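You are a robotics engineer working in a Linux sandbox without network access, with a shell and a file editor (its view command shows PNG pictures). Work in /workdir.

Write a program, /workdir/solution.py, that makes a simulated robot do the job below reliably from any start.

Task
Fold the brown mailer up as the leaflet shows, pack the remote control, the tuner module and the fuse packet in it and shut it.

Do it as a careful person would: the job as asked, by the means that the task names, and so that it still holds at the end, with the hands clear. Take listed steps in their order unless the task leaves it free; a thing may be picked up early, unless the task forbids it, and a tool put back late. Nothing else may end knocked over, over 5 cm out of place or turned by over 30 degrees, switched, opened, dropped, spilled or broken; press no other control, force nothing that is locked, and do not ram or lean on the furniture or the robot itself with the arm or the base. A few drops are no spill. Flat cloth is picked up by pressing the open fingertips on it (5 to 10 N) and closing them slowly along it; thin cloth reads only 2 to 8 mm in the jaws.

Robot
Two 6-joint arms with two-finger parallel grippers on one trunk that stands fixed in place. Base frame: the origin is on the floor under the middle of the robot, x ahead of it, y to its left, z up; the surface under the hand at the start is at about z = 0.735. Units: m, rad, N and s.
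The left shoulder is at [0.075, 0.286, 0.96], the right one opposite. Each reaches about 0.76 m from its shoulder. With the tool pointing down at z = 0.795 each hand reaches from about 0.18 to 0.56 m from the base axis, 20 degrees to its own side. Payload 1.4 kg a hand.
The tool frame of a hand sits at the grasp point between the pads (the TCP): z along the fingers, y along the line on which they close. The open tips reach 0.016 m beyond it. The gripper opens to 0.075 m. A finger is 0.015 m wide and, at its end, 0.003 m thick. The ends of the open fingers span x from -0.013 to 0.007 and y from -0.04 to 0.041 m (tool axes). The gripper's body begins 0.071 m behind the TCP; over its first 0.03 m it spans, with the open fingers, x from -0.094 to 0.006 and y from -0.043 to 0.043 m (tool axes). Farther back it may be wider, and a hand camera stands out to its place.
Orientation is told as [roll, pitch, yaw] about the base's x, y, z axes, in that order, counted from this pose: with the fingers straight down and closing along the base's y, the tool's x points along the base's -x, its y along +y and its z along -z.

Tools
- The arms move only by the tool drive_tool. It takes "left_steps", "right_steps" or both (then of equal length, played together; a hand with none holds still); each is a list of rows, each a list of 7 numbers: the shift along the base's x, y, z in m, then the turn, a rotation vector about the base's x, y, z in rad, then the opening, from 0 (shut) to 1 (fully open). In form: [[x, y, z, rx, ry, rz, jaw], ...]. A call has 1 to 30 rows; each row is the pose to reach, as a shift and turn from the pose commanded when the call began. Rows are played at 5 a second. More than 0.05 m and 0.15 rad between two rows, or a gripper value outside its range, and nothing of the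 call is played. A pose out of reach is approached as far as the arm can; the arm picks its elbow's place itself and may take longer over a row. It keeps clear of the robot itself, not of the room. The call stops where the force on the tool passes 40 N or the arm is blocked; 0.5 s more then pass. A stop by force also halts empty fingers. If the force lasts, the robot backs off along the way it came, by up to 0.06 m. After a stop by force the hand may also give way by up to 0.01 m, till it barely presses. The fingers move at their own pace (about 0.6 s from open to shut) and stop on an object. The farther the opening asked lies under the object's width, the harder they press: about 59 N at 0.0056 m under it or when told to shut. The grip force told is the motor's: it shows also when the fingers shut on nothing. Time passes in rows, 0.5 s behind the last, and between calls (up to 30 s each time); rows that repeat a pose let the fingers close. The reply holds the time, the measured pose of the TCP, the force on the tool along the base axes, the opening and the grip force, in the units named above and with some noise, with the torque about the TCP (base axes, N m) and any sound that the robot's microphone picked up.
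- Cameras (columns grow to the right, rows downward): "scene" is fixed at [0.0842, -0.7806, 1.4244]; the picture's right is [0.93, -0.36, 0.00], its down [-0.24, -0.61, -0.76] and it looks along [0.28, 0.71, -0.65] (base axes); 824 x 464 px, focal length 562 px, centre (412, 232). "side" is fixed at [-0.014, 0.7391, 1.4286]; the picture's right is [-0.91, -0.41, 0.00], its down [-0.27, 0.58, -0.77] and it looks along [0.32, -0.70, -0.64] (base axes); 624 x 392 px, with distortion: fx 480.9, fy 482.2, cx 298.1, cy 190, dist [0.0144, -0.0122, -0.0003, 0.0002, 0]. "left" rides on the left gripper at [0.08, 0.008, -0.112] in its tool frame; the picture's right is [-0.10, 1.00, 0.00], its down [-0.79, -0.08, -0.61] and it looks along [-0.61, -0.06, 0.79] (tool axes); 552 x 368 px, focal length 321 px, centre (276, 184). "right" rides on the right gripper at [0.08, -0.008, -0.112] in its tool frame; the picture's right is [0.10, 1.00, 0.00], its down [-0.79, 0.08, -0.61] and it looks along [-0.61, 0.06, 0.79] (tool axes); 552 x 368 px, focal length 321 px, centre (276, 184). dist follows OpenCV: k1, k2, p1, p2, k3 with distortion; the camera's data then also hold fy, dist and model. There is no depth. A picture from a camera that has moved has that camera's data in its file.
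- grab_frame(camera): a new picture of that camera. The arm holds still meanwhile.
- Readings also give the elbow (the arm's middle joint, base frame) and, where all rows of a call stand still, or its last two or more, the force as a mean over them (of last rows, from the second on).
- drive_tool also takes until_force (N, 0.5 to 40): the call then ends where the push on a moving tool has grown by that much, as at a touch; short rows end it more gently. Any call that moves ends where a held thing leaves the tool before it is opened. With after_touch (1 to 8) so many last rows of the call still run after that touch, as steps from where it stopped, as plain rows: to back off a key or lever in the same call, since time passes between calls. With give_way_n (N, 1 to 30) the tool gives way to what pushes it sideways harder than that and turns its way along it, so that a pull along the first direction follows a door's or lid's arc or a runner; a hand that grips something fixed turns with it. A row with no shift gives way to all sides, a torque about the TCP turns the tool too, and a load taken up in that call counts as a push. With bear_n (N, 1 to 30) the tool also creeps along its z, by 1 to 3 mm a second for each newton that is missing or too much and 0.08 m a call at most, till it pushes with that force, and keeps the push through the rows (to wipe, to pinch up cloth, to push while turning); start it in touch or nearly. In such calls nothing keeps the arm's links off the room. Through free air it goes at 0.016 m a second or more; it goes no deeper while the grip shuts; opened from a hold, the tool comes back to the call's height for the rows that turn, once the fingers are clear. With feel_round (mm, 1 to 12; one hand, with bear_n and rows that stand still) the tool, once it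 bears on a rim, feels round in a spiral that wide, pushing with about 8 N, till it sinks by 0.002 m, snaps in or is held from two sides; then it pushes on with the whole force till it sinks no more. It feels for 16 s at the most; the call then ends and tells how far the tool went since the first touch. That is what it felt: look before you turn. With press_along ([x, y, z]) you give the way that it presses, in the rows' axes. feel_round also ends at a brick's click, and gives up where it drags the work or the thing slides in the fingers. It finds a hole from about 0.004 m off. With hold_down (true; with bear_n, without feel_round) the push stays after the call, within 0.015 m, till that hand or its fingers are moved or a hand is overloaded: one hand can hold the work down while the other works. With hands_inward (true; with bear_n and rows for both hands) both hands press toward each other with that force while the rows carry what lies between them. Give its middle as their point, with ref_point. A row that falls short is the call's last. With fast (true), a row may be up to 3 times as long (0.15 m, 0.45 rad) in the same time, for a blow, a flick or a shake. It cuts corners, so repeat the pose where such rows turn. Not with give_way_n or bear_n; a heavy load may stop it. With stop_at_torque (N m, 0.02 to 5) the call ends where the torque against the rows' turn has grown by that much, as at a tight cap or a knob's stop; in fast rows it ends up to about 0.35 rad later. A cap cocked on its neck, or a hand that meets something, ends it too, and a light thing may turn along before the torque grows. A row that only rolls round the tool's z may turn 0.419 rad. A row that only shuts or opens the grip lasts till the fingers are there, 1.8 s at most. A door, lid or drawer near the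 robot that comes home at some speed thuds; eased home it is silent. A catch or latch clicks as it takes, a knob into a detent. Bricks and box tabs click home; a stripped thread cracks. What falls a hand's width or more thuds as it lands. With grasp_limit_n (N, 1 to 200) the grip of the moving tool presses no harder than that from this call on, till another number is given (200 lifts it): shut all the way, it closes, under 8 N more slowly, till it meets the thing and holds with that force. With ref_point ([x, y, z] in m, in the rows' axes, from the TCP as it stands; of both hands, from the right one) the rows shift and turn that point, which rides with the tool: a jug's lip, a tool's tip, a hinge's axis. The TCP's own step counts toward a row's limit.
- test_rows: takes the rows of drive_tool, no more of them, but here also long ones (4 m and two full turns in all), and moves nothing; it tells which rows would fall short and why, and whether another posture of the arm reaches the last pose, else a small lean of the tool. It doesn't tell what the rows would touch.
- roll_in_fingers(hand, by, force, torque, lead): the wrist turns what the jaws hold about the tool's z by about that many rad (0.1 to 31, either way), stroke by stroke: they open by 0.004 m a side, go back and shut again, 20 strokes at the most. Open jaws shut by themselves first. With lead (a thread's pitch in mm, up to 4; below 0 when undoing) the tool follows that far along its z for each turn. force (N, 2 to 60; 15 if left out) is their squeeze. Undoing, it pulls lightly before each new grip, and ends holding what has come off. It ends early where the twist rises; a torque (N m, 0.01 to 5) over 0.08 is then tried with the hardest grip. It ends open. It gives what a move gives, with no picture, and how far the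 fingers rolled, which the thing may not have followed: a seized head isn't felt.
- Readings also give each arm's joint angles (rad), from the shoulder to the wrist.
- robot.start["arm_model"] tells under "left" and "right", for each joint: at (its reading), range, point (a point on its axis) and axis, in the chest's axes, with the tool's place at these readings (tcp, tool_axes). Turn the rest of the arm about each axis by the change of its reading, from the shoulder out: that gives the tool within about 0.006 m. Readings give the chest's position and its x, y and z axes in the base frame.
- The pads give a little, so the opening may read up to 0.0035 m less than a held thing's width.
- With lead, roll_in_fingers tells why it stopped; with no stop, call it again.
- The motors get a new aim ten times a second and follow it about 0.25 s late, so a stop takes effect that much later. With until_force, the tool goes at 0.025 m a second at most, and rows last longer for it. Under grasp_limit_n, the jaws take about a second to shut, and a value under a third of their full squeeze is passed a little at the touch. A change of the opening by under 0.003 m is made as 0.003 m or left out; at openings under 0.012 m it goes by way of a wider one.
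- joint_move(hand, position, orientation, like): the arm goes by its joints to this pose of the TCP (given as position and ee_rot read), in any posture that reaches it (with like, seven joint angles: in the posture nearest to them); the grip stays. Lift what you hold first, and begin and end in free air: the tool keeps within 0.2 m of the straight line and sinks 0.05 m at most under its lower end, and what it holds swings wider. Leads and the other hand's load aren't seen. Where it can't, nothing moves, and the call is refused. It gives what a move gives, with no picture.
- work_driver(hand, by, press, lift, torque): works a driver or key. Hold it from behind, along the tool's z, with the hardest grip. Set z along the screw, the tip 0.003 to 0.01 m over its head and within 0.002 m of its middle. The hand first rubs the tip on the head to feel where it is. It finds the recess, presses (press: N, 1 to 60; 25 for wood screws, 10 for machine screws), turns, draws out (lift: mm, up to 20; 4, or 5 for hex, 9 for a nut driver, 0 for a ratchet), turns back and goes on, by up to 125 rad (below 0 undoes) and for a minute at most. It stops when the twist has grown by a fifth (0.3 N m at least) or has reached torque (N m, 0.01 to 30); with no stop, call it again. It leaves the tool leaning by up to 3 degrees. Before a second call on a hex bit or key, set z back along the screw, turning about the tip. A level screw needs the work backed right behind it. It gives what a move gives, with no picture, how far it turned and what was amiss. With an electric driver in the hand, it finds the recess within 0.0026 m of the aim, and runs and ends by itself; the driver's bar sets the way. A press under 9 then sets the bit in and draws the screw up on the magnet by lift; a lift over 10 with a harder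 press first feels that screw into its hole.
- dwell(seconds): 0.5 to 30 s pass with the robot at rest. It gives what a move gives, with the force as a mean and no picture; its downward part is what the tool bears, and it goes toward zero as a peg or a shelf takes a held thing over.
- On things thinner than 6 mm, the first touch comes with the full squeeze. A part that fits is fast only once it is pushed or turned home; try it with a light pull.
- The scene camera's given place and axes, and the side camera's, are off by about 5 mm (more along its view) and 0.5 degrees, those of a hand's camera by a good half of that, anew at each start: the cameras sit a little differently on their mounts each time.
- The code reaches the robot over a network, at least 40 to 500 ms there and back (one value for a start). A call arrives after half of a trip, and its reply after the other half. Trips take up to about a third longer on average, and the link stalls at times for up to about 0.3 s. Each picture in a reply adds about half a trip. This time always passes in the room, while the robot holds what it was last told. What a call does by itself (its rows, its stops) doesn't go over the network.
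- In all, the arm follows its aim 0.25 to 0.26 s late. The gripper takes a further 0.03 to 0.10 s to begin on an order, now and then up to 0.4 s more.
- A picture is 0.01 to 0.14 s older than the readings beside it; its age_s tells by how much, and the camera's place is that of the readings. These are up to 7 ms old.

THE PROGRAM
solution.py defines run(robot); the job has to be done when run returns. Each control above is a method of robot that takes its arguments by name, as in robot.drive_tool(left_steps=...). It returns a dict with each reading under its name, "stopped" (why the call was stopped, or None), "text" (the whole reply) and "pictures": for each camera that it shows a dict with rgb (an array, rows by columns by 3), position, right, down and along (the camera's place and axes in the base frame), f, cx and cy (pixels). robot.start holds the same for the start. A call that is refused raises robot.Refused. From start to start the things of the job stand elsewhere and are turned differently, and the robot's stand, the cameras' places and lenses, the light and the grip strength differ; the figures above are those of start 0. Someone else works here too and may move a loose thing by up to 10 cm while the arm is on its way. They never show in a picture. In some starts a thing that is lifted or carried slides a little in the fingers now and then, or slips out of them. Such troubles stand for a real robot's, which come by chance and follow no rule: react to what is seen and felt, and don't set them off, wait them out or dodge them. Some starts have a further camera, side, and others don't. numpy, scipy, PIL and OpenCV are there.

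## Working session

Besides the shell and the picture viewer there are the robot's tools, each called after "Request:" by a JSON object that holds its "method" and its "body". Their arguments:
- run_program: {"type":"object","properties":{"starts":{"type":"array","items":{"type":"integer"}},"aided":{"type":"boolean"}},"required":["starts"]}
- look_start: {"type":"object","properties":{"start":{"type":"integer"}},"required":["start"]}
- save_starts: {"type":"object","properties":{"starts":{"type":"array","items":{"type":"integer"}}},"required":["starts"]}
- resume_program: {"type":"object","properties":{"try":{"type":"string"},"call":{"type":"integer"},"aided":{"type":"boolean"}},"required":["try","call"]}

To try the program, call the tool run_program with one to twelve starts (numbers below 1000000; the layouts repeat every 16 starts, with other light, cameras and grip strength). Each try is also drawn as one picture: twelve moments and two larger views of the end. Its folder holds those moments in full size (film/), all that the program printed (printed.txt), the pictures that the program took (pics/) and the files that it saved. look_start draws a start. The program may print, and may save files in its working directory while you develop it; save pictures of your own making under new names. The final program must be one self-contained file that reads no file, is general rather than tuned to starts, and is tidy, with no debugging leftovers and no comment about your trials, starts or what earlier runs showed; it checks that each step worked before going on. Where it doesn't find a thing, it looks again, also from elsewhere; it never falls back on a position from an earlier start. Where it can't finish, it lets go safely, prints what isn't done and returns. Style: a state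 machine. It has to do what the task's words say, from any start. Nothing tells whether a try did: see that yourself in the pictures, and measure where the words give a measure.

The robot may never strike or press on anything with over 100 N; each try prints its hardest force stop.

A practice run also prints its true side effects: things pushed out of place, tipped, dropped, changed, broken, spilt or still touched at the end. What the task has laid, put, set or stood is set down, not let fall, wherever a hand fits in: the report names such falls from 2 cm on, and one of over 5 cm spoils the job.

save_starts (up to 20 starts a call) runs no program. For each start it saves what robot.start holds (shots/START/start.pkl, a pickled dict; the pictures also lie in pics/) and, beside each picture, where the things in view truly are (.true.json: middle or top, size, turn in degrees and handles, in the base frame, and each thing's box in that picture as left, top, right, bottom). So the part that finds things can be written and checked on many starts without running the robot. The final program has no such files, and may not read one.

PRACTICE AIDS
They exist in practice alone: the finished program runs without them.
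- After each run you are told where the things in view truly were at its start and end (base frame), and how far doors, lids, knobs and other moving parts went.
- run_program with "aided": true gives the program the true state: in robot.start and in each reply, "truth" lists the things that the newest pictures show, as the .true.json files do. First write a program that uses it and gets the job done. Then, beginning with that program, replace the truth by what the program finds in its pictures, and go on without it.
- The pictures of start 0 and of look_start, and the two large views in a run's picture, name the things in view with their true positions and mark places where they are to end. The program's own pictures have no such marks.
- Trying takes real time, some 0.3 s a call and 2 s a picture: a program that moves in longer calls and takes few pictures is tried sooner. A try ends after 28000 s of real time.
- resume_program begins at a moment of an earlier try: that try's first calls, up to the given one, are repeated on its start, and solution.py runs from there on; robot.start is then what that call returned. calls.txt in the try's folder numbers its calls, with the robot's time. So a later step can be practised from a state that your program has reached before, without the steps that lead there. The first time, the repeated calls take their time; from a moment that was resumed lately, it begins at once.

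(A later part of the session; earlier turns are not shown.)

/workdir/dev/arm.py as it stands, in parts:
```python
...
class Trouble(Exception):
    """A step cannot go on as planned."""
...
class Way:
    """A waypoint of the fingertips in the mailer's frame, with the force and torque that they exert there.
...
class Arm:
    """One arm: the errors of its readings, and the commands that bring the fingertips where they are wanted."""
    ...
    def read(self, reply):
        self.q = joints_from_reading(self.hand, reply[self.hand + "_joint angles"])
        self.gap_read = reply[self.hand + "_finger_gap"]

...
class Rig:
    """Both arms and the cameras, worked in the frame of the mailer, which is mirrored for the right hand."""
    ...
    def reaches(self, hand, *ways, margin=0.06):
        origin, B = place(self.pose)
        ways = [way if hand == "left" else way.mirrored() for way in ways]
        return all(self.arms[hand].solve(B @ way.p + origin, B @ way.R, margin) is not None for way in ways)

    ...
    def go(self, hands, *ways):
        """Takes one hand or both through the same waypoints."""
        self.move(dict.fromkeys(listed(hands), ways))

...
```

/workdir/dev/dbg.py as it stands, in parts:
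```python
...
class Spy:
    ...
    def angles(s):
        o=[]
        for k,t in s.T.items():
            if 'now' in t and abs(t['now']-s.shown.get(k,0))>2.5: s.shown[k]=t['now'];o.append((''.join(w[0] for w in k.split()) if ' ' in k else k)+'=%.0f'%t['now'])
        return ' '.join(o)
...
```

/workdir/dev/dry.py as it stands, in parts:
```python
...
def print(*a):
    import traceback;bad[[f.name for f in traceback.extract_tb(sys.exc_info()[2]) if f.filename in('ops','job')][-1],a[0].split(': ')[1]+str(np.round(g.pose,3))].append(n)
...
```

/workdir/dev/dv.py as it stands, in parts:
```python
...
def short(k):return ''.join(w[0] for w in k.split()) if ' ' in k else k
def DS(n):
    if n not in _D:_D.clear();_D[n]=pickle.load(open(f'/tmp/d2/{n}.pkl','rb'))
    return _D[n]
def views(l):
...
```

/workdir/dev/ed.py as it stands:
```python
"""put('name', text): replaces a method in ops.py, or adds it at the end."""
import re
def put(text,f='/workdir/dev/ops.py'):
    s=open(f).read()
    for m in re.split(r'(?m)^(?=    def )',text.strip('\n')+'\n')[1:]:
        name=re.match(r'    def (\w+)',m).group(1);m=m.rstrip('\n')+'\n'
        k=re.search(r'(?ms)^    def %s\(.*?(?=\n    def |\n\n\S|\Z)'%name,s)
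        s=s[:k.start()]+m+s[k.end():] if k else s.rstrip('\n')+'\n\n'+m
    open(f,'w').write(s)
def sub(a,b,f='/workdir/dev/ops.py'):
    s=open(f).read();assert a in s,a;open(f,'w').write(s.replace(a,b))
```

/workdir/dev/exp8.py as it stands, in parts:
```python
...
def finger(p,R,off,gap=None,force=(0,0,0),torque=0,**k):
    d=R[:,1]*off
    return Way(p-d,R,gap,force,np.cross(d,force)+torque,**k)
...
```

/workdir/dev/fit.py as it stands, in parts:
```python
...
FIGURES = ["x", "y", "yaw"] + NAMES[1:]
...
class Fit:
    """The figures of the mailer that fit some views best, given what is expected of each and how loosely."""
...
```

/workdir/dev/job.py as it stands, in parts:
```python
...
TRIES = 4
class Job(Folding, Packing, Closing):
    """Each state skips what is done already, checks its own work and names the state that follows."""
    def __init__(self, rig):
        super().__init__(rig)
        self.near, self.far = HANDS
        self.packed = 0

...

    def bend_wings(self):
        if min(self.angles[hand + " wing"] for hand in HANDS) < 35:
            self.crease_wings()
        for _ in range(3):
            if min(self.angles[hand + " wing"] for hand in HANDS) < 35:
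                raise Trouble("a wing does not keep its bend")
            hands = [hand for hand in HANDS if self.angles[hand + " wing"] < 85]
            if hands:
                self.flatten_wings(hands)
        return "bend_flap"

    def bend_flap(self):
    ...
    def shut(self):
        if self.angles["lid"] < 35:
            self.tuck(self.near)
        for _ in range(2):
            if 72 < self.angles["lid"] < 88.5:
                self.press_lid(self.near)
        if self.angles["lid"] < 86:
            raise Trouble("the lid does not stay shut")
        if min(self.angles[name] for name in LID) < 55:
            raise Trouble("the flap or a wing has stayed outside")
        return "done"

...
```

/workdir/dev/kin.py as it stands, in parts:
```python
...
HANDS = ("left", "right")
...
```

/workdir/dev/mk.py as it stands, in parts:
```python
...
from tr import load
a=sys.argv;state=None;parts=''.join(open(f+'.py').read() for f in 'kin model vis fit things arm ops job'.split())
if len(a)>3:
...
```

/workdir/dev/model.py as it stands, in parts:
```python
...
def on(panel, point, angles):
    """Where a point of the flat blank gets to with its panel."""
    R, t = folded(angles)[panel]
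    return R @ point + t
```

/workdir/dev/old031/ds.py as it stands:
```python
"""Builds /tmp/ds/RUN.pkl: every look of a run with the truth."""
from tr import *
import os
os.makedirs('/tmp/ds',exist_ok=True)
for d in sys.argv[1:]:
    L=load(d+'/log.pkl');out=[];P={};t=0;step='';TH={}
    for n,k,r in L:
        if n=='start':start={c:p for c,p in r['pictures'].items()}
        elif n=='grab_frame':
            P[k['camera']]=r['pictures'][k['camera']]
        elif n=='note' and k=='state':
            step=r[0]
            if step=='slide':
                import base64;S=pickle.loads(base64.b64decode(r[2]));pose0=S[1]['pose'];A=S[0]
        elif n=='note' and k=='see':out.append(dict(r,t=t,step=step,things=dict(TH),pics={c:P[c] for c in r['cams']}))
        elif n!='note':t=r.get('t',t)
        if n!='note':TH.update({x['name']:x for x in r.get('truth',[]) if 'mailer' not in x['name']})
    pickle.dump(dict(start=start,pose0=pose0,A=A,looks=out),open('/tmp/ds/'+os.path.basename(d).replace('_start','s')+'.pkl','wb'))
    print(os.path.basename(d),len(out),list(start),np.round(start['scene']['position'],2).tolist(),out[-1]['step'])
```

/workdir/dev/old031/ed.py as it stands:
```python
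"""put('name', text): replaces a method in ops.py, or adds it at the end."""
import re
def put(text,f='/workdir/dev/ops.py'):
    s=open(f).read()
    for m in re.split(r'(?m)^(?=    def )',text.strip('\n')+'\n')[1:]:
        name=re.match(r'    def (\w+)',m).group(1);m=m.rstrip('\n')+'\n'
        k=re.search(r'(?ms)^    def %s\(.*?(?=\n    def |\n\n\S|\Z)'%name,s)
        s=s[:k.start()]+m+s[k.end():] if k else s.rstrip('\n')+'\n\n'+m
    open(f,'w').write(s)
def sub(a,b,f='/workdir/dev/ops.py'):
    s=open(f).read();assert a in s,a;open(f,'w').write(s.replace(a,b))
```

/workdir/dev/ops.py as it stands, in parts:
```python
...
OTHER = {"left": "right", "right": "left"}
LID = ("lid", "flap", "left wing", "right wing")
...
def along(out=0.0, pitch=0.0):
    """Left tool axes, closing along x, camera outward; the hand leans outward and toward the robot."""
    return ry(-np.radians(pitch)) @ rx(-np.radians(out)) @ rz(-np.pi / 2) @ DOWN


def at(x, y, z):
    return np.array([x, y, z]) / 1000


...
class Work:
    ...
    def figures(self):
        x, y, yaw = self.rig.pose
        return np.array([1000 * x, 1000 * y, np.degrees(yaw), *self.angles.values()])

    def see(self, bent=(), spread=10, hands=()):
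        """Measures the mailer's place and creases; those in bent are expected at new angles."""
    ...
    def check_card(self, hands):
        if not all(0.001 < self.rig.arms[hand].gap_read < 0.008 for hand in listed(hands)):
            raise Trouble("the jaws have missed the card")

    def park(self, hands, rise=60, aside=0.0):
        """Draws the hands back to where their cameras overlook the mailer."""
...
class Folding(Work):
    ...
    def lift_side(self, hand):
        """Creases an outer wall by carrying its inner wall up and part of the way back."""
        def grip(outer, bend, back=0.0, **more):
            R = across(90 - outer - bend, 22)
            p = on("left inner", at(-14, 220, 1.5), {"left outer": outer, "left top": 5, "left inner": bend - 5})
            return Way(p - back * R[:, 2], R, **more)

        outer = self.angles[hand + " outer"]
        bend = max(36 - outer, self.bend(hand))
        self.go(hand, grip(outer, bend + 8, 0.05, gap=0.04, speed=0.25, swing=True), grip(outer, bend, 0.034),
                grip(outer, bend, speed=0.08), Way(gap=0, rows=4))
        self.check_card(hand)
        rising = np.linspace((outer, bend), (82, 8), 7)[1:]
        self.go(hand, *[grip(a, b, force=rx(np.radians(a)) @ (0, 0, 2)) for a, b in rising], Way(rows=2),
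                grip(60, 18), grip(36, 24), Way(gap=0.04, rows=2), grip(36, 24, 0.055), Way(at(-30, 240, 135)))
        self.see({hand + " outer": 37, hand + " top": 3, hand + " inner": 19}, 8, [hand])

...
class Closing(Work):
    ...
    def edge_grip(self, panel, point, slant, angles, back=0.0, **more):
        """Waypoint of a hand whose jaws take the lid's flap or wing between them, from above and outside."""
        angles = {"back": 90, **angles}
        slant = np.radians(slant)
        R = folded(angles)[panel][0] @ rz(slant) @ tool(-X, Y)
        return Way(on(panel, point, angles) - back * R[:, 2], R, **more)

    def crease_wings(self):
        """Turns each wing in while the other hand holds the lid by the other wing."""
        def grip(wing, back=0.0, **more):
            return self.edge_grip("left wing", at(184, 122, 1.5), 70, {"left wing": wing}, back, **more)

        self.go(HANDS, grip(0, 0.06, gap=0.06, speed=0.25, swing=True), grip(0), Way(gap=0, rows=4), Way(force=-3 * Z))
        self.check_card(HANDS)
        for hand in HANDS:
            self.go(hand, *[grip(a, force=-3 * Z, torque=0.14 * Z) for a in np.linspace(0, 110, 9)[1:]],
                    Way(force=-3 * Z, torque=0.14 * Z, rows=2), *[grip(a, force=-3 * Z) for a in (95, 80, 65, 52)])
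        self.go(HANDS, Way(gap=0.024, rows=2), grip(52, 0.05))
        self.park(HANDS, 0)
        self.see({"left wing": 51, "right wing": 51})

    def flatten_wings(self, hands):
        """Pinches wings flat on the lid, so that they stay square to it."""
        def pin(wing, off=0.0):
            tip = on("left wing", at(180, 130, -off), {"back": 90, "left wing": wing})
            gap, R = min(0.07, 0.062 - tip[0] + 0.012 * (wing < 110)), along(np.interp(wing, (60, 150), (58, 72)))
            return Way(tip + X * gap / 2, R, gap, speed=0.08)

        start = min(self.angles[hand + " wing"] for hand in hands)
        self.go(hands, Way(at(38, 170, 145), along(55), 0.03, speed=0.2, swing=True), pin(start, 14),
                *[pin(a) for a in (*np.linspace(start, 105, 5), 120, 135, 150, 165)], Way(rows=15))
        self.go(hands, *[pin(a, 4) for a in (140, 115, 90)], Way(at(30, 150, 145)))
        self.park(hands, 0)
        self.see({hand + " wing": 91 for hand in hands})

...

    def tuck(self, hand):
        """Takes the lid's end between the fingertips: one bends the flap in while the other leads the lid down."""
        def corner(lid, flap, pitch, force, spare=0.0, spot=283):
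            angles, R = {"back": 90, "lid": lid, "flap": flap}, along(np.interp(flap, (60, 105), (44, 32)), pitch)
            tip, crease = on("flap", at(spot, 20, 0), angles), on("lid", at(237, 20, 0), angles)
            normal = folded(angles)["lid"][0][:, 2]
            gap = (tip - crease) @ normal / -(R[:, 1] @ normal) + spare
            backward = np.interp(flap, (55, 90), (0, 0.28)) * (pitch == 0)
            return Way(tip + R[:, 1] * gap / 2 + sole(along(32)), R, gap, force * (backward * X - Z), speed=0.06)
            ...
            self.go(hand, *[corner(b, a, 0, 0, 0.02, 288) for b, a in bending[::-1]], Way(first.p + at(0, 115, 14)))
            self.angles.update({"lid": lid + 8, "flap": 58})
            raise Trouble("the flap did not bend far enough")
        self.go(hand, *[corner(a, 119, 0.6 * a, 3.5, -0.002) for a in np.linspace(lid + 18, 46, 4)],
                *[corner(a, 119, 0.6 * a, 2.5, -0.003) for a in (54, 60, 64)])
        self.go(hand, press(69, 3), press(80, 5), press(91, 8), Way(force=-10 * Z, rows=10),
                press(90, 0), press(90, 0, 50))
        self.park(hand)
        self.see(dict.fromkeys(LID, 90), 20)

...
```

View /workdir/v.png

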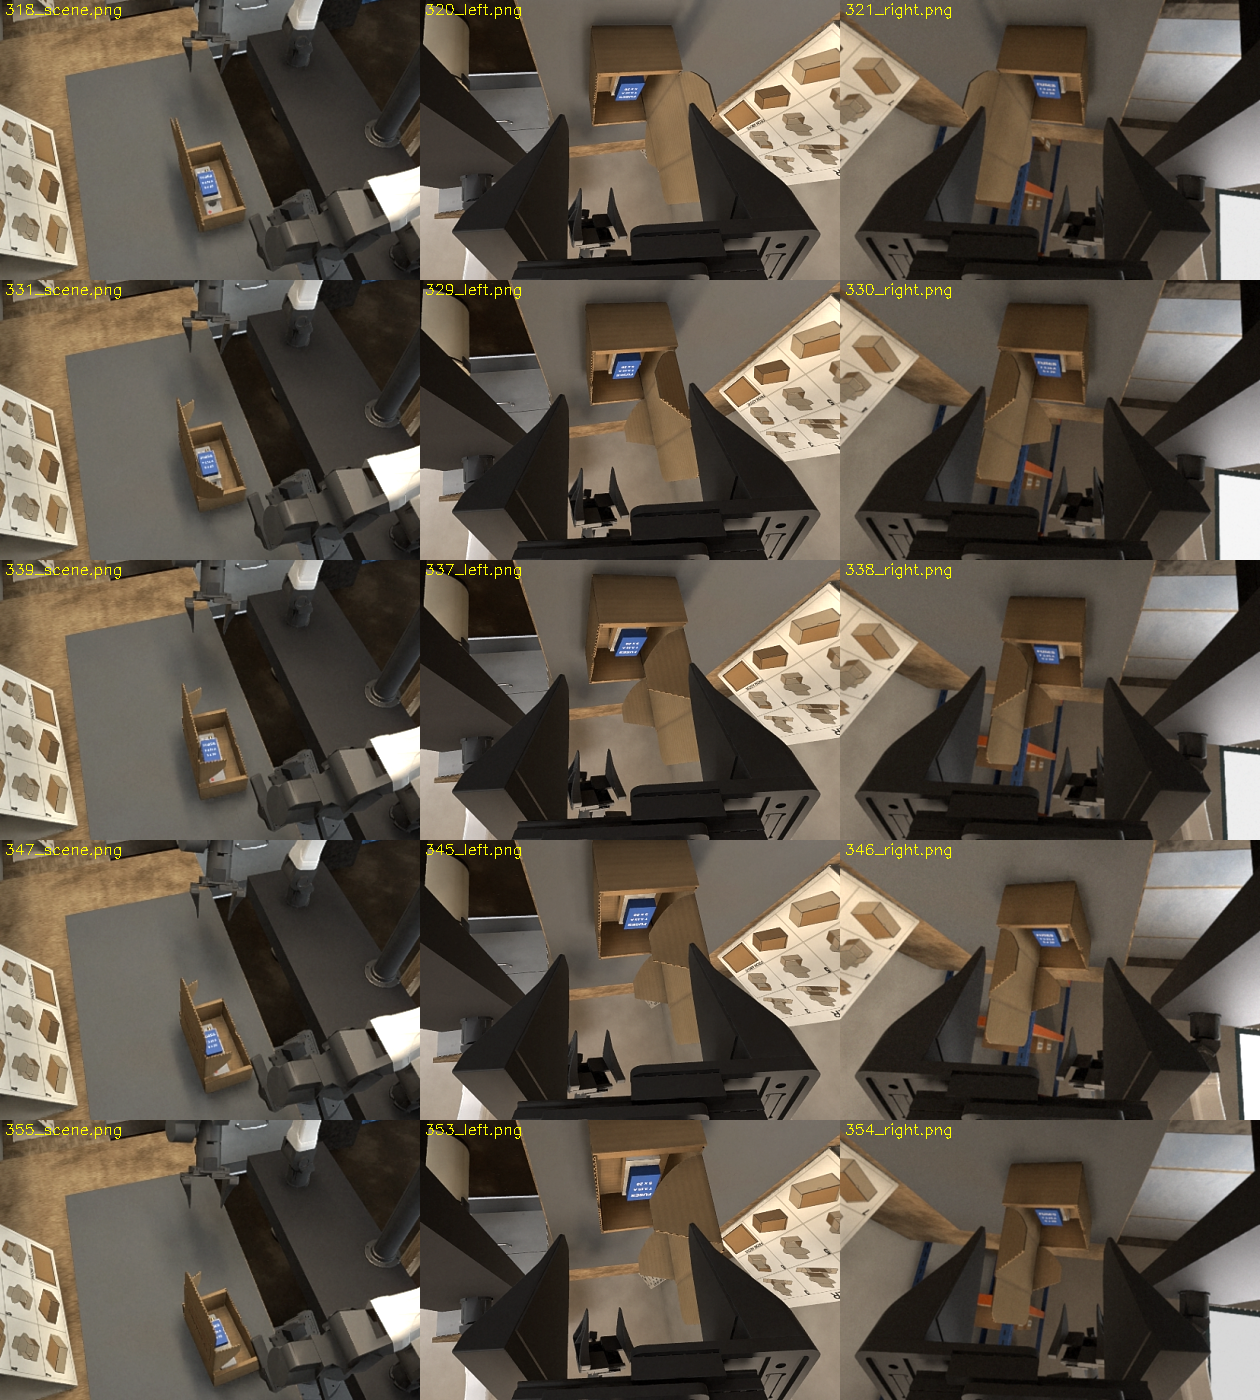

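```bash
cd /workdir/dev && for d in ../runs/03[689]_start*; do echo $(basename $d | sed s/_start/s/) $(grep -E '^[0-9]+ (crease_wings|flatten_wings)' $d/log.txt | cut -d' ' -f3- | sed 's/ q0.*//'); done; cat ds.py ev.py; ls /tmp/ds | tr '\n' ' '; cat many.sh s2.py
```

```text
036s49 (389,-29,0) rw=52 lw=51 ?rw+17 (392,-28,0) rw=90 lw=91
036s50
036s51 (391,22,-2) rw=51 lw=51 (396,24,-1) rw=92 lw=92 flap=50
036s52 (407,5,1) lw=52 rw=50 (412,7,1) lw=92 rw=91
036s54 (397,-22,-1) rw=50 lw=52 (403,-24,-2) rw=92 lw=90
036s56 (393,-5,3) rw=50 lw=50 (394,-5,3) rw=90 lw=91
036s58 (398,-23,1) rw=52 lw=52 (401,-23,1) rw=91 lw=90
036s59 (397,-7,2) rw=50 lw=51 (398,-7,2) rw=91 lw=92
036s60 (395,-26,0) rw=50 lw=52 flap=59 (400,-21,0) rw=89 lw=92
036s61 (404,16,-3) rw=50 lw=53 ?lt+8 ?li-8 ?rw+6 (406,19,-2) rw=90 lw=92 lid=-0 ?lt+9 ?li-8
036s62 (386,-26,2) lw=50 rw=52 ?lw+11 (390,-24,2) lw=93 rw=91
036s63 (392,24,-2) rw=51 lw=51 (395,22,-1) rw=92 lw=90
038s64 (404,1,0) rw=52 lw=50 (405,0,0) rw=93 lw=91
038s65 (387,-24,1) rw=51 lw=51 (389,-23,0) rw=91 lw=90
038s66 (397,-26,0) lw=50 rw=52 (399,-27,1) lw=90 rw=92
038s67 (394,27,0) rw=52 lw=50 (397,27,0) rw=92 lw=90
038s68 (406,3,-1) rw=51 lw=51 (410,2,-1) rw=92 lw=90
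038s69 (398,-0,0) lw=50 rw=52 (401,-0,1) lw=91 rw=91
038s70 (411,-21,-2) rw=51 lw=52 (416,-21,-2) rw=91 lw=91
038s71 (400,2,1) lw=50 rw=52 (404,2,0) lw=90 rw=90
038s73 (404,-2,1) rw=53 lw=50 (406,-6,1) rw=91 lw=90
038s74
038s77 (402,-2,2) lw=51 rw=52 (405,3,1) lw=92 rw=89
038s78 (405,-3,1) lw=50 rw=53 ?lw+6 (408,-3,1) lw=91 rw=89
039s106 (404,0,-1) rw=51 lw=52 (408,0,-1) rw=91 lw=90
039s72 (401,-1,2) lw=51 rw=52 (402,-2,3) lw=92 rw=93
039s75 (397,2,-1) rw=50 lw=51 (400,3,0) rw=91 lw=92
039s76 (402,-1,0) rw=52 lw=51 (404,-1,-1) rw=90 lw=90
039s79 (403,0,-1) lw=51 rw=51 (404,0,-1) lw=92 rw=91
039s80 (401,3,0) lw=50 rw=51 (403,-3,0) lw=87 rw=93
039s81 (395,-26,-1) rw=51 lw=52 (398,-26,-1) rw=90 lw=91
039s82 (391,-23,-1) rw=51 lw=50 (396,-24,-1) rw=91 lw=91
039s83 (397,26,-1) rw=51 lw=50 (400,26,0) rw=91 lw=89
039s85 (396,-1,0) lw=51 rw=51 (399,1,0) lw=91 rw=90
039s89 (403,-5,2) rw=52 lw=50 (407,-6,2) rw=91 lw=90
039s90 (401,-2,0) lw=51 rw=52 (403,0,0) lw=93 rw=91
"""ds.py RUNDIRS: builds /tmp/d2/RUN.pkl with every look of a run and the truth."""
from tr import *
import os
os.makedirs('/tmp/d2',exist_ok=True)
for d in sys.argv[1:]:
    out=[];P={};t=0
    for n,k,r in load(d+'/log.pkl'):
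        if n=='grab_frame':P[k['camera']]=r['pictures'][k['camera']]
        elif n=='note' and k=='see':out.append(dict(r,t=t,pics={c[0]:P[c[0]] for c in r['cams']}))
        elif n!='note':t=r.get('t',t)
    pickle.dump(out,open('/tmp/d2/'+os.path.basename(d).replace('_start','s')+'.pkl','wb'))
"""ev.py [log] RUN ...: refits all looks (or takes the logged fit) and prints the outliers."""
from dv import *
import glob,multiprocessing
cv2.setNumThreads(1)
logged=sys.argv[1]=='log'
def one(n):
    out=[];E=[];last=None;Q=[]
    for l in DS(n):
        f=None if logged else Fit(list(views(l).values()),l['expected'],l['spread'])
        e=errs(l,l['got'] if logged else f.figures);s=show(l,e,float(os.environ.get('LIM',8)));E.append(e);key=[x.split('=')[0] for x in s]
        if f and f.quality<.58:s.append('q%.2f'%f.quality);last=None
        if s and key!=last:out.append('%.0f %s %s'%(l['t'],l['tag'][:8],' '.join(s)))
        last=key
    return n,out,E
names=sorted(os.path.basename(f)[:-4] for a in sys.argv[1+logged:] for f in glob.glob(f'/tmp/d2/{a}*.pkl'));EE=[]
with multiprocessing.Pool(2) as P:
    for n,out,E in P.imap(one,names):
        EE+=E
        if out:print(n,' | '.join(out)[:300])
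EE=np.abs(EE);print(len(EE),'looks; angles off >4,>8,>15:',[(EE[:,3:]>x).sum() for x in(4,8,15)],'pose rms',np.sqrt((np.minimum(EE[:,:3],8)**2).mean(0)).round(2))
030s0.pkl 030s1.pkl 030s10.pkl 030s15.pkl 030s3.pkl 030s6.pkl 031s16.pkl 031s17.pkl 031s18.pkl 031s19.pkl 031s22.pkl 031s26.pkl 031s30.pkl 031s31.pkl # many.sh "layouts" first last lines
for n in $1; do echo $n; done | xargs -P2 -I{} sh -c "OMP_NUM_THREADS=1 FR=/tmp/f{}.pkl python3 s1.py {} $2 $3 > /tmp/o{} 2>&1"
for n in $1; do echo "-- $n"; sed -E 's/ l\([^)]*\)F\([^)]*\) r\([^)]*\)F\([^)]*\)//; s/TOUCH //; s/["{}'"'"']//g' /tmp/o$n | tail -n ${4:-99} | cut -c1-150; done
from st import *
exec(open(sys.argv[1]).read())
sim,g,j=setup(int(sys.argv[2]));j.offset=0
try: body(g.robot,g,j,int(sys.argv[3]))
finally: pickle.dump(sim.frames,open('/tmp/frames.pkl','wb'))
```

```bash
cd /workdir/dev && cat dv.py | head -30; ls /tmp/d2 | tr '\n' ' '; cat s1.py st.py | cut -c1-260
```

```text
"""dv.py RUN:t ...: refits the look nearest to time t and draws it."""
import pickle,sys,os,time
for f in 'kin model vis fit things arm'.split():exec(compile(open(f'/workdir/dev/{f}.py').read(),f,'exec'))
exec(os.environ.get('VPRE',''))
_D={}
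def short(k):return ''.join(w[0] for w in k.split()) if ' ' in k else k
def DS(n):
    if n not in _D:_D.clear();_D[n]=pickle.load(open(f'/tmp/d2/{n}.pkl','rb'))
    return _D[n]
def views(l):
    V={};o,B=place(next(iter(_D.values()))[0]['pose'])
    for c,C,R,grey in l['cams']:
        if c[:2] not in os.environ.get('CAMS','sc le ri si'):continue
        v=V[c]=View(l['pics'][c]);v.C,v.R,v.grey,v.board=C,R,grey,BOARD@B.T+o;v.loose=(.0015,.006) if c in HANDS else (.001,.001)
        for h,(q,hd,e,gap) in l['arms'].items():
            J,A,p,R=chain(h,q+e[:6]);v.hide_gripper(p+e[6:9],R,gap,6 if c==h else 3)
            if c!=h:v.hide_arm(J+e[6:9],A,p+e[6:9],R)
    return V
def draw(v,fig,size=(345,230),crop=True,label='',lines=True):
    S=Shape(fig);o=S.t[0];im=v.rgb[...,::-1].copy();im[...,0]=np.where(v.free>0,im[...,0],im[...,0]//2+60*lines);H,W=im.shape[:2];x0,y0,w=0,0,W
    if crop:
        uv=v.project(o+np.array([[.03,0,.04]]))[0];w=v.f[0]*.5/np.linalg.norm(v.C-o);x0,y0=uv[0]-w/2,uv[1]-w/3
    k=size[0]/w;im=cv2.warpAffine(im,np.array([[k,0,-k*x0],[0,k,-k*y0]]),size,flags=cv2.INTER_CUBIC);im=np.clip(im*(215/np.percentile(im,97)),0,255).astype(np.uint8)
    for P in S.outlines:
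        if lines and ((P-v.C)@v.R[:,2]).min()>.02:cv2.polylines(im,[((v.project(P)-[x0,y0])*k*16).astype(np.int32)],True,(0,255,0),1,cv2.LINE_AA,4)
    cv2.putText(im,label,(3,13),0,.45,(0,255,255),1);return im
def grid(ims,n,f='/workdir/v.png'):
    ims=ims+[ims[0]*0]*(-len(ims)%n);cv2.imwrite(f,np.vstack([np.hstack(ims[i:i+n]) for i in range(0,len(ims),n)]))
def look(a):
    n,t=a.split(':');return min(DS(n),key=lambda l:abs(l['t']-float(t)))
036s49.pkl 036s51.pkl 036s52.pkl 036s54.pkl 036s56.pkl 036s58.pkl 036s59.pkl 036s60.pkl 036s61.pkl 036s62.pkl 036s63.pkl 038s64.pkl 038s65.pkl 038s66.pkl 038s67.pkl 038s68.pkl 038s69.pkl 038s70.pkl 038s71.pkl 038s73.pkl 038s74.pkl 038s77.pkl 038s78.pkl """s1.py LAYOUT FIRST LAST: runs these states in the surrogate, from the saved state before FIRST."""
from sur import *
import inspect,traceback
for f in('vis','fit','things','arm','ops','job','dbg'):exec(compile(open(f'/workdir/dev/{f}.py').read(),f,'exec'))
class J(Job):
    def locate(s,views,n,centre,reach,floor=BOARD_Z,**k):
        t=s.rig.robot.T[n];return (np.array([*t['centre'][:2],floor+.002]),np.radians(t['yaw']+90)) if np.linalg.norm(t['centre'][:2]-centre[:2])<np.max(reach) else None
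    def pry(s,hands,hinge,inward,*a,**k):
        Job.pry(s,hands,hinge,inward,*a,**k)
        if inward[0] and sim.angles()['front']<3:sim.setbox({'front':24});s.rig.robot.dwell(seconds=.2)
    def see(s,*a,**k):
        r=s.rig.robot;g=s.rig;N=r._r.rng.standard_normal
        g.pose=r.pose()+noise*N(3)*[1e-3,1e-3,.005];s.angles.update({k:t['now']+noise*N() for k,t in r.T.items() if 'now' in t});note(g,inspect.stack()[1].function)
n=int(sys.argv[1]);names=list(STATES);a=names.index(sys.argv[2]);b=names.index(sys.argv[3]);noise=float(os.environ.get('NOISE',0));TRIES=int(os.environ.get('TRIES',1))
sim=Sim(n,seed=n);sim.every=.2;g=Rig(Spy(sim,sys.stdout));j=J(g);g.pose=g.robot.pose();g.look=lambda c:None;g.board=BOARD+g.pose
for h,arm in g.arms.items():arm.errors[6:9]=noise*1e-3*sim.rng.standard_normal(3);g.resync(h)
j.park(HANDS,0)
MF=('qpos_spring','jnt_stiffness','dof_damping','actuator_forcerange');DF=('qpos','qvel','ctrl');SF=('cmd','gap','hist','peak','latched')
if a>1:
    M,D,t,Ss,g.arms,g.pose,jd=pickle.load(open(f'/tmp/st_{n}_{names[a]}.pkl','rb'));sim.d.time=t;sim.__dict__.update(Ss);j.__dict__.update(jd);sim.frames=[]
    for k in MF:getattr(sim.m,k)[:]=M[k]
    for k in DF:getattr(sim.d,k)[:]=D[k]
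    g.take(g.robot.dwell(seconds=.1));g.robot.angles()
def wrap(name,f):
    def state(s):
        pickle.dump(({k:getattr(sim.m,k).copy() for k in MF},{k:getattr(sim.d,k).copy() for k in DF},sim.d.time,{k:getattr(sim,k) for k in SF},g.arms,g.pose,{k:v for k,v in j.__dict__.items() if k not in('rig','go')}),open(f'/tmp/st_{n}_{name}.pkl','wb'))
        if names.index(name)>b:sys.exit()
        try:return f(s)
        except Trouble as e:print('TROUBLE',[f'{f.name}:{f.lineno}' for f in traceback.extract_tb(e.__traceback__) if f.filename=='ops']);raise
    return state
for k in names:setattr(J,k,wrap(k,getattr(J,k)))
exec(os.environ.get('PRE',''))
try:print('END',j.work(names[a]))
finally: pickle.dump(sim.frames,open(os.environ.get('FR','/tmp/frames.pkl'),'wb'))
"""Runs the steps in the surrogate."""
from sur import *
import inspect,copy
for f in('vis','arm','ops','dbg'):exec(compile(open(f'/workdir/dev/{f}.py').read(),f,'exec'))
class J(Job):
    noise=0
    def find(s,n):t=s.rig.robot.T[n];return np.array(t['centre'][:2])+getattr(s,'offset',np.zeros(3))[:2],np.radians(t['yaw']+90)
    def pry(s,hands,hinge,inward,*a,**k):
        Job.pry(s,hands,hinge,inward,*a,**k);sim=s.rig.robot._r
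        if inward[0] and sim.angles()['front']<3:sim.setbox({'front':24});s.rig.robot.dwell(seconds=.2)
    def see(s,*a,**k):
        r=s.rig.robot;g=s.rig;N=r._r.rng.standard_normal
        g.pose=r.pose()+s.noise*N(3)*[1e-3,1e-3,.005];s.angles.update({k:t['now']+s.noise*N() for k,t in r.T.items() if 'now' in t});note(g,inspect.stack()[1].function)
def setup(n=0,noise=0,out=sys.stdout,**k):
    sim=Sim(n,**k);sim.every=.2;g=Rig(Spy(sim,out));j=J(g);j.noise=noise;g.pose=g.robot.pose()
    for h,a in g.arms.items():a.errors[6:9]=noise*1e-3*sim.rng.standard_normal(3);g.resync(h)
    j.park(HANDS,0)
    return sim,g,j
```

```bash
cd /workdir/dev && df -h /tmp | tail -1 && python3 ds.py ../runs/039_start* && cat > neg.py <<'E'
"""neg.py TAG SPREAD RUN...: fits the look before (neg) and after (pos) a step with the step's expectation."""
from dv import *
import glob,multiprocessing
cv2.setNumThreads(1)
tag,sp=sys.argv[1],float(sys.argv[2])
def one(n):
    D=DS(n);out=[]
    for i,l in enumerate(D):
        if l['tag']!=tag or (tag=='tuck' and l['expected'][FIGURES.index('lid')]!=90):continue
        K=[k for k in range(3,len(FIGURES)) if l['spread'][k]>5];s=l['spread'].copy()
        if sp:s[K]=sp
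        b=D[i-1-(tag=='tuck')]
        if np.abs(b['true']-l['true'])[K].max()<float(os.environ.get('MIN',10)):continue
        for w,m in(('neg',b),('pos',l)):
            f=Fit(list(views(m).values()),l['expected'],s);e=(f.figures-m['true'])
            out.append((w,n,'q%.2f'%f.quality,['%s %.0f>%.0f'%(short(FIGURES[k]),m['true'][k],f.figures[k]) for k in K if abs(e[k])>8]))
    return out
names=sorted(os.path.basename(f)[:-4] for a in sys.argv[3:] for f in glob.glob(f'/tmp/d2/{a}*.pkl'))
with multiprocessing.Pool(2) as P:R=sum(P.map(one,names),[])
for w in('neg','pos'):
    B=[r for r in R if r[0]==w and r[3]];print(tag,sp,w,len(B),'wrong of',len(R)//2,'; '.join(r[1][2:]+' '+r[2]+' '+','.join(r[3]) for r in B[:int(os.environ.get('N',5))]))
E
for t in tuck flatten_wings crease_flap crease_wings front_ear overfold_front back_ear pry_side; do python3 neg.py $t 0 038 039; done
```

```text
/dev/vda        252G   19G   63G  23% /
tuck 0.0 neg 23 wrong of 23 8s64 q0.69 lid -1>89,flap 47>88; 8s65 q0.72 lid -1>90,flap 47>88; 8s66 q0.71 lid -1>89,flap 53>88; 8s67 q0.70 lid -1>89,flap 50>88; 8s68 q0.69 lid -1>89,flap 48>88
tuck 0.0 pos 11 wrong of 23 9s106 q0.66 lw 90>101,rw 91>76; 9s72 q0.64 lw 92>78,rw 93>67; 9s75 q0.64 lw 91>78,rw 91>77; 9s76 q0.63 lw 90>66,rw 90>78; 9s79 q0.62 lw 91>70
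flatten_wings 0.0 neg 17 wrong of 23 8s65 q0.72 lw 51>73; 8s66 q0.81 lw 50>63; 8s67 q0.71 rw 52>74; 8s68 q0.74 lw 51>76; 8s69 q0.75 lw 50>68
flatten_wings 0.0 pos 0 wrong of 23 
crease_flap 0.0 neg 8 wrong of 24 8s65 q0.74 flap 0>18; 8s70 q0.75 flap 0>52; 8s77 q0.71 flap -0>53; 9s106 q0.71 flap -0>13; 9s72 q0.71 flap 1>57
crease_flap 0.0 pos 0 wrong of 24 
crease_wings 0.0 neg 18 wrong of 23 8s64 q0.76 rw -1>26; 8s65 q0.76 lw -1>24; 8s67 q0.70 rw 0>50; 8s68 q0.75 lw -1>24; 8s69 q0.75 rw -1>42
crease_wings 0.0 pos 0 wrong of 23 
front_ear 0.0 neg 0 wrong of 46 
front_ear 0.0 pos 0 wrong of 46 
overfold_front 0.0 neg 0 wrong of 24 
overfold_front 0.0 pos 0 wrong of 24 
back_ear 0.0 neg 0 wrong of 100 
back_ear 0.0 pos 0 wrong of 100 
pry_side 0.0 neg 8 wrong of 49 8s73 q0.89 ri -1>17; 9s106 q0.91 li -2>19; 9s72 q0.91 ri -0>17; 9s75 q0.93 ri -1>17; 9s79 q0.93 ri -1>17
pry_side 0.0 pos 0 wrong of 49 
```

```bash
cd /workdir/dev && for a in "tuck 36" "flatten_wings 17" "crease_flap 23" "crease_wings 21"; do N=12 python3 neg.py $a 036 038 039; done
```

```text
tuck 36.0 neg 2 wrong of 34 9s75 q0.67 flap 62>90; 9s90 q0.74 flap 63>91,lw 92>101
tuck 36.0 pos 12 wrong of 34 9s106 q0.65 lw 90>80,rw 91>68; 9s72 q0.63 lw 92>77,rw 93>66; 9s75 q0.63 lw 91>78,rw 91>77; 9s76 q0.65 lw 90>77,rw 90>77; 9s79 q0.62 lw 91>68,rw 91>110; 9s80 q0.62 lw 89>81,rw 93>77; 9s81 q0.69 lw 90>119,rw 89>77; 9s82 q0.66 lw 91>101; 9s83 q0.67 lw 89>78,rw 91>78; 9s85 q0.69 lw 91>72; 9s89 q0.67 rw 91>77; 9s90 q0.66 lw 92>82,rw 91>77
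flatten_wings 17.0 neg 18 wrong of 34 6s49 q0.73 rw 52>70; 6s56 q0.71 lw 50>68,rw 50>66; 6s59 q0.70 lw 51>70; 6s60 q0.70 rw 50>63; 6s61 q0.72 rw 50>63; 6s62 q0.72 lw 50>58; 8s65 q0.70 lw 51>72,rw 51>72; 8s66 q0.81 lw 50>68; 8s68 q0.75 lw 51>74; 8s69 q0.75 lw 50>67; 8s73 q0.72 lw 50>65; 9s72 q0.77 lw 51>67
flatten_wings 17.0 pos 0 wrong of 34 
crease_flap 23.0 neg 1 wrong of 38 8s77 q0.71 flap -0>120
crease_flap 23.0 pos 0 wrong of 38 
crease_wings 21.0 neg 0 wrong of 34 
crease_wings 21.0 pos 6 wrong of 34 6s49 q0.74 rw 52>70; 6s56 q0.73 rw 50>64; 6s59 q0.71 lw 51>61; 6s60 q0.71 rw 50>63; 6s62 q0.73 lw 50>66; 9s80 q0.74 lw 50>58
```

```bash
cd /workdir/dev && for a in "lift_side 0" "lift_side 14"; do MIN=0 N=10 python3 neg.py $a 036 038 039 | grep pos; done; for d in ../runs/03[89]_start*; do echo -n $(basename $d | sed s/_start/s/) $(grep -E '^[0-9]+ (lift_side)' $d/log.txt | cut -d' ' -f4- | grep -o -E '\??[lr][oi][=+-]+[0-9]+') '| '; done; ls /tmp/st_*bend_wings*
```

```text
lift_side 0.0 pos 0 wrong of 68 
lift_side 14.0 pos 0 wrong of 68 
038s64 | 038s65 ri=19 ro=4 li=21 | 038s66 li=19 | 038s67 li=22 ri=21 | 038s68 | 038s69 ri=22 | 038s70 ri=21 | 038s71 ri=26 | 038s73 li=22 | 038s74 | 038s77 li=18 ri=20 ro=4 | 038s78 ro=3 lo=3 | 039s106 | 039s72 ri=19 | 039s75 ro=4 lo=3 ?ri+7 li=20 | 039s76 ro=3 ri=19 lo=3 | 039s79 ro=3 | 039s80 ri=21 lo=4 | 039s81 ro=3 | 039s82 ri=18 li=20 | 039s83 lo=4 | 039s85 | 039s89 | 039s90 ri=18 | /tmp/st_1_bend_wings.pkl
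/tmp/st_8_bend_wings.pkl
```

```bash
cd /workdir/dev && python3 - <<'E'
from dv import *
for n in '038s64 038s65 039s79 039s80 039s72'.split():
    for l in DS(n):
        if l['tag']=='lift_side':
            K=[k for k in range(3,len(FIGURES)) if l['spread'][k]>5];print(n,[(short(FIGURES[k]),round(l['expected'][k]),round(l['true'][k]),round(l['got'][k]),FIGURES[k] in l['fresh']) for k in K])
E
```

```text
038s64 [('ro', 37, 33, 33, False), ('ri', 19, 22, 23, True)]
038s64 [('lo', 37, 34, 34, False), ('li', 19, 21, 23, True)]
038s65 [('ro', 37, 35, 35, False), ('ri', 19, 19, 18, True)]
038s65 [('lo', 37, 34, 34, False), ('li', 19, 21, 25, True)]
039s79 [('lo', 37, 33, 33, False), ('li', 19, 20, 23, True)]
039s79 [('ro', 37, 35, 35, False), ('ri', 19, 18, 21, True)]
039s80 [('ro', 37, 33, 33, False), ('ri', 19, 21, 24, True)]
039s80 [('lo', 37, 35, 35, False), ('li', 19, 22, 21, True)]
039s72 [('lo', 37, 32, 32, False), ('li', 19, 24, 24, True)]
039s72 [('ro', 37, 35, 35, False), ('ri', 19, 19, 19, True)]
```

```bash
cd /workdir/dev && python3 - <<'E'
from ed import *
def S(f,*pairs):
    for a,b in zip(pairs[::2],pairs[1::2]): sub(a,b,f)
s=open('ops.py').read();i=s.index('    def flatten_wings');j=s.index('    def tuck')
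s=s[:i]+'''    def flap_grip(self, flap, lid=0.0, back=0.0, **more):
        return self.edge_grip("flap", at(286, 35, 1.5), 50, {"flap": flap, "lid": lid}, back, **more)

    def take_flap(self, hand):
        """Takes the tuck flap in the jaws; gives the angles of flap and lid at which they hold it."""
        grip, lid = self.flap_grip, self.angles["lid"]
        flap = min(self.angles["flap"], 74 - lid)
        self.go(hand, Way(at(-10, 200, 250), speed=0.25), grip(flap, lid, 0.065, gap=0.06, speed=0.25, swing=True),
                grip(flap, lid), Way(gap=0, rows=4))
        self.check_card(hand)
        return flap, lid

    def flatten_wing(self, hand):
        """Pinches a wing flat on the lid, so that it stays square to it; the other hand holds the box by its flap."""
        def pin(wing, off=0.0):
            tip = on("left wing", at(180, 130, -off), {"back": 90, "left wing": wing})
            gap, R = min(0.07, 0.062 - tip[0] + 0.016 * (wing < 110)), along(np.interp(wing, (60, 150), (58, 72)))
            return Way(tip + X * gap / 2, R, gap, speed=0.08)

        holder, start = OTHER[hand], min(self.angles[hand + " wing"], 50)
        held = self.take_flap(holder)
        self.go(holder, Way(force=-4.5 * Z, rows=2))
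        self.go(hand, Way(at(38, 170, 145), along(55), 0.03, speed=0.2, swing=True), pin(start, 14),
                *[pin(a) for a in (*np.linspace(start, 105, 5), 120, 135, 150, 165)], Way(rows=15))
        self.go(hand, *[pin(a, 4) for a in (140, 115, 90)], Way(at(30, 150, 145)))
        self.go(holder, Way(rows=2), Way(gap=0.04, rows=2), self.flap_grip(*held, 0.065))
        self.park(HANDS, 0)
        self.see({hand + " wing": 91}, 17)

    def crease_flap(self, hand, force):
        """Turns the flap over in the jaws as far as the wrist goes, then pushes it on with the upper finger."""
        def push(flap, gap, share=1.0, rows=2):
            R, load = grip(72).R, share * force * (np.interp(flap, (74, 100), (0.08, 0.3)) * X - Z)
            upper = R[:, 1] * np.sign(R[2, 1]) * (gap - 3) / 2000
            return Way(grip(flap).p - upper, R, gap / 1000, load, speed=0.06, rows=rows)

        grip, turning = self.flap_grip, np.linspace(self.take_flap(hand), (74, 0), 8)
        self.go(hand, *[grip(*angles, force=(0.5, 0, -4.5), torque=-0.16 * Y) for angles in turning])
        self.go(hand, push(74, 14), push(85, 24), push(98, 32), push(110, 36), push(110, 36, rows=3))
        self.go(hand, push(90, 32, 0.4), push(74, 30, 0), grip(58), grip(58, 0, 0.06),
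                Way(at(-40, 190, 230), speed=0.25))
        self.park(hand, 0)
        self.see({"lid": 0, "flap": 55}, 23)

'''+s[j:];open('ops.py','w').write(s)
S('ops.py','self.see({"left wing": 51, "right wing": 51})','self.see({"left wing": 51, "right wing": 51}, 21)','dict.fromkeys(LID, 90), 20','dict.fromkeys(LID, 90), 36','" inner": 19}, 8,','" inner": 19}, 14,')
put('''
    def bend_wings(self):
        if min(self.angles[hand + " wing"] for hand in HANDS) < 35:
            self.crease_wings()
        for hand in (self.near, self.far) * 2:
            if 35 <= self.angles[hand + " wing"] < 85:
                self.flatten_wing(hand)
        if min(self.angles[hand + " wing"] for hand in HANDS) < 80:
            raise Trouble("a wing does not keep its bend")
        return "bend_flap"
''','job.py')
E
time sh many.sh "8 1" bend_wings shut; NOISE=2.5 sh many.sh "8 1" bend_wings bend_wings
```

```text
-- 8
437 crease_wings (399,-0,-0) 1 lw=54 rw=53
458 flatten_wing (399,-0,-0) 1 lw=93
479 flatten_wing (398,-0,-0) 1 rw=92
497 crease_flap (397,1,-0) -0 flap=62
502 tuck (397,1,-0) -0 lid=3 flap=129
515 tuck (396,1,-0) 0 lid=85 flap=93
525 press_lid (396,1,-0) 0 
534 press_lid (396,1,-0) 0 lid=89 flap=91
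END done
-- 1
458 crease_wings (393,-20,-0) 0 lw=53 rw=54
479 flatten_wing (393,-20,-0) 0 rw=92
501 flatten_wing (392,-20,-0) 0 lw=92
519 crease_flap (392,-20,-0) 1 flap=65
524 tuck (391,-20,-0) 1 back=91 lid=3 flap=132
537 tuck (389,-21,-0) 0 back=88 lid=83 flap=95
546 press_lid (389,-21,-0) 0 
556 press_lid (389,-21,-0) 0 lid=86
END done
-- 8
437 crease_wings (399,-0,-0) 1 lw=54 rw=53
458 flatten_wing (398,-0,-0) 1 lw=93
480 flatten_wing (393,2,-0) -0 rw=89
-- 1
458 crease_wings (393,-20,-0) 0 lw=53 rw=54
480 flatten_wing (390,-20,-0) 0 rw=91
501 flatten_wing (389,-20,-0) 1 lw=92
real	0m11.539s
user	0m22.430s
sys	0m0.150s
```

```bash
cd /workdir/dev && python3 - <<'E'
from ed import *
def S(f,*pairs):
    for a,b in zip(pairs[::2],pairs[1::2]): sub(a,b,f)
put('''
    def flap_grip(self, flap, lid=0.0, back=0.0, **more):
        """Waypoint of a hand on the tuck flap, turned with it as far as the wrist goes."""
        R = self.edge_grip("flap", at(286, 35, 1.5), 50, {"flap": min(flap + lid, 74)}).R
        return Way(on("flap", at(286, 35, 1.5), {"back": 90, "lid": lid, "flap": flap}) - back * R[:, 2], R, **more)

    def take_flap(self, hand):
        """Takes the tuck flap in the jaws; gives the angles of flap and lid."""
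        grip, angles = self.flap_grip, (self.angles["flap"], self.angles["lid"])
        self.go(hand, Way(at(-10, 200, 250), speed=0.25), grip(*angles, 0.065, gap=0.06, speed=0.25, swing=True),
                grip(*angles), Way(gap=0, rows=4))
        self.check_card(hand)
        return angles
''')
S('ops.py','''        held = self.take_flap(holder)
        self.go(holder, Way(force=-4.5 * Z, rows=2))
''','''        flap, lid = self.take_flap(holder)
        self.go(holder, self.flap_grip(flap, force=-4.5 * Z, rows=2))
''','''self.go(holder, Way(rows=2), Way(gap=0.04, rows=2), self.flap_grip(*held, 0.065))''',
'''self.go(holder, self.flap_grip(flap, lid, rows=2), Way(gap=0.04, rows=2), self.flap_grip(flap, lid, 0.065))''')
S('job.py','''        if self.angles["lid"] < 35:
            self.tuck(self.near)
''','''        if self.angles["lid"] < 35:
            self.tuck(self.near)
        if self.angles["lid"] <= 72 and self.reopened < TRIES - 1:
            self.reopened += 1
            return "bend_wings"
''','self.packed = 0','self.packed = self.reopened = 0')
E
grep -n -A4 'def setbox' sur.py | cut -c1-200; sh many.sh "8 1" bend_wings shut | grep -v press_lid; for l in 22 42 58; do echo LID $l; PRE="sim.setbox({'lid':$l,'flap':70+($l>50)*8});j.rig.robot.dwell(seconds=1);j.see()" sh many.sh "8 1" bend_flap shut| grep -v press_lid; done
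```

```text
66:    def setbox(s,ang,rest=None,pose=None):
67-        for n,a in ang.items():
68-            i=s.cq[s.cn.index(n)];s.d.qpos[i]=np.radians(a);s.m.qpos_spring[i]=np.radians((rest or {}).get(n,a));s.peak[s.cn.index(n)]=.173+s.m.qpos_spring[i]/.55
69-        if pose is not None:s.d.qpos[:7]=[pose[0],pose[1],.746,np.cos(pose[2]/2),0,0,np.sin(pose[2]/2)]
70-    def q(s,h):return s.d.qpos[s.qa[h]:s.qa[h]+6].copy()
-- 8
437 crease_wings (399,-0,-0) 1 lw=54 rw=53
458 flatten_wing (399,-0,-0) 1 lw=93
479 flatten_wing (398,0,-0) 1 rw=92
497 crease_flap (397,1,-0) -0 flap=62
502 tuck (397,1,-0) -0 lid=3 flap=129
515 tuck (396,1,-0) 0 lid=85 flap=93
END done
-- 1
458 crease_wings (393,-20,-0) 0 lw=53 rw=54
480 flatten_wing (393,-20,-0) 0 rw=92
501 flatten_wing (392,-20,-0) 0 lw=92
519 crease_flap (392,-20,-0) 1 flap=65
524 tuck (391,-20,-0) 1 back=91 lid=3 flap=132
537 tuck (389,-21,-0) 0 back=88 lid=83 flap=95
END done
LID 22
-- 8
481 <module> (398,0,-0) 1 lid=23 flap=71
TROUBLE [crease_flap:585, take_flap:556]
bending the tuck flap: the left hand does not reach [0.322 0.084 0.927]
END bend_flap
-- 1
502 <module> (392,-20,-0) 0 lid=23 flap=71
TROUBLE [crease_flap:585, take_flap:556]
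bending the tuck flap: the right hand does not reach [ 0.317 -0.105  0.927]
END bend_flap
LID 42
-- 8
482 <module> (398,0,-0) 1 lid=47
TROUBLE [crease_flap:585, take_flap:556]
bending the tuck flap: the left hand does not reach [0.29  0.084 0.882]
END bend_flap
-- 1
503 <module> (392,-20,-0) 0 lid=47
TROUBLE [crease_flap:585, take_flap:556]
bending the tuck flap: the right hand does not reach [ 0.286 -0.105  0.882]
END bend_flap
LID 58
-- 8
483 <module> (398,0,-0) 1 lid=65 flap=79
TROUBLE [crease_flap:585, take_flap:556]
bending the tuck flap: the left hand does not reach [0.285 0.083 0.837]
END bend_flap
-- 1
504 <module> (392,-20,-0) 0 lid=65 flap=79
TROUBLE [crease_flap:585, take_flap:556]
bending the tuck flap: the right hand does not reach [ 0.28  -0.105  0.837]
END bend_flap
```

```bash
cd /workdir/dev && cat > /tmp/rch.py <<'E'
for f in 'kin model vis fit things arm ops job'.split():exec(open(f'/workdir/dev/{f}.py').read())
for pose in((.4,0,0),(.385,.03,0),(.415,-.035,0),(.385,-.035,0)):
  g=Rig.__new__(Rig);a=Arm.__new__(Arm);a.hand='left';a.errors=np.zeros(15);g.arms={'left':a};g.pose=np.array(pose);j=Job(g);print(pose)
  for lid,flap in((0,0),(0,66),(10,68),(22,70),(42,70),(55,75)):
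    p=on("flap", at(286, 35, 1.5), {"back": 90, "lid": lid, "flap": flap});o=[]
    for sl in(50,65,80):
        ok=[t for t in range(-20,135,2) for R in [j.edge_grip("flap", at(286, 35, 1.5), sl, {"flap": t}).R] if g.reaches('left',Way(p,R),Way(p-.065*R[:,2],R),margin=0)]
        o.append((sl,ok and (min(ok),max(ok))))
    print('  ',lid,flap,o)
E
python3 /tmp/rch.py
```

```text
(0.4, 0, 0)
   0 0 [(50, (-8, 90)), (65, (-20, 92)), (80, (-20, 98))]
   0 66 [(50, (-20, 82)), (65, (-20, 84)), (80, (-20, 86))]
   10 68 [(50, (-20, 72)), (65, (-20, 80)), (80, (-20, 80))]
   22 70 [(50, (-20, 64)), (65, (-20, 64)), (80, (-20, 72))]
   42 70 [(50, (-20, 52)), (65, (-20, 50)), (80, (-20, 52))]
   55 75 [(50, (-20, 46)), (65, (-20, 42)), (80, (-20, 38))]
(0.385, 0.03, 0)
   0 0 [(50, (-8, 88)), (65, (-16, 90)), (80, (-20, 94))]
   0 66 [(50, (-18, 72)), (65, (-20, 82)), (80, (-20, 86))]
   10 68 [(50, (-20, 66)), (65, (-20, 70)), (80, (-20, 78))]
   22 70 [(50, (-20, 58)), (65, (-20, 58)), (80, (-20, 70))]
   42 70 [(50, (-20, 48)), (65, (-20, 44)), (80, (-20, 50))]
   55 75 [(50, (-20, 40)), (65, (-20, 38)), (80, (-20, 38))]
(0.415, -0.035, 0)
   0 0 [(50, (-8, 92)), (65, (-20, 94)), (80, (-20, 102))]
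   0 66 [(50, (-20, 84)), (65, (-20, 84)), (80, (-20, 88))]
   10 68 [(50, (-20, 82)), (65, (-20, 80)), (80, (-20, 82))]
   22 70 [(50, (-20, 78)), (65, (-20, 74)), (80, (-20, 74))]
   42 70 [(50, (-20, 62)), (65, (-20, 60)), (80, (-20, 56))]
   55 75 [(50, (-20, 56)), (65, (-20, 54)), (80, (-20, 42))]
(0.385, -0.035, 0)
   0 0 [(50, (-14, 90)), (65, (-20, 92)), (80, (-20, 98))]
   0 66 [(50, (-20, 84)), (65, (-20, 82)), (80, (-20, 84))]
   10 68 [(50, (-20, 76)), (65, (-20, 78)), (80, (-20, 78))]
   22 70 [(50, (-20, 68)), (65, (-20, 64)), (80, (-20, 68))]
   42 70 [(50, (-20, 56)), (65, (-20, 48)), (80, (-20, 48))]
   55 75 [(50, (-20, 48)), (65, (-20, 42)), (80, (-20, 34))]
```

```bash
cd /workdir/dev && python3 - <<'E'
from ed import *
sub('{"flap": min(flap + lid, 74)}','{"flap": min(flap + lid, 74 - 0.75 * max(lid, 0))}')
E
for l in 22 42 ; do echo LID $l; PRE="sim.setbox({'lid':$l,'flap':70+($l>50)*8});j.rig.robot.dwell(seconds=1);j.see()" sh many.sh "8 1" bend_flap shut| grep -v press_lid; done
```

```text
LID 22
-- 8
484 <module> (398,0,-0) 1 lid=23 flap=71
501 crease_flap (394,-3,-0) 3 
519 crease_flap (389,-5,-0) 5 lid=28 flap=68
529 !  flap/left palm
532 !  flap/left palm
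536 crease_flap (390,-6,-0) 7 lid=35 flap=25
TROUBLE []
bending the tuck flap: the flap does not keep its bend
END bend_flap
-- 1
505 <module> (392,-20,-0) 0 lid=23 flap=71
523 crease_flap (388,-18,-0) -2 
540 crease_flap (383,-14,-0) -4 lid=27
557 crease_flap (378,-11,-0) -6 
562 tuck (378,-11,-0) -6 lid=43 flap=124
575 tuck (376,-12,-0) -6 lid=82 flap=95
TROUBLE []
shutting the lid: the lid does not stay shut
END shut
LID 42
-- 8
485 <module> (398,0,-0) 1 lid=47
TROUBLE [crease_flap:585, take_flap:558, check_card:76]
bending the tuck flap: the jaws have missed the card
END bend_flap
-- 1
506 <module> (392,-20,-0) 0 lid=47
TROUBLE [crease_flap:585, take_flap:558, check_card:76]
bending the tuck flap: the jaws have missed the card
END bend_flap
```

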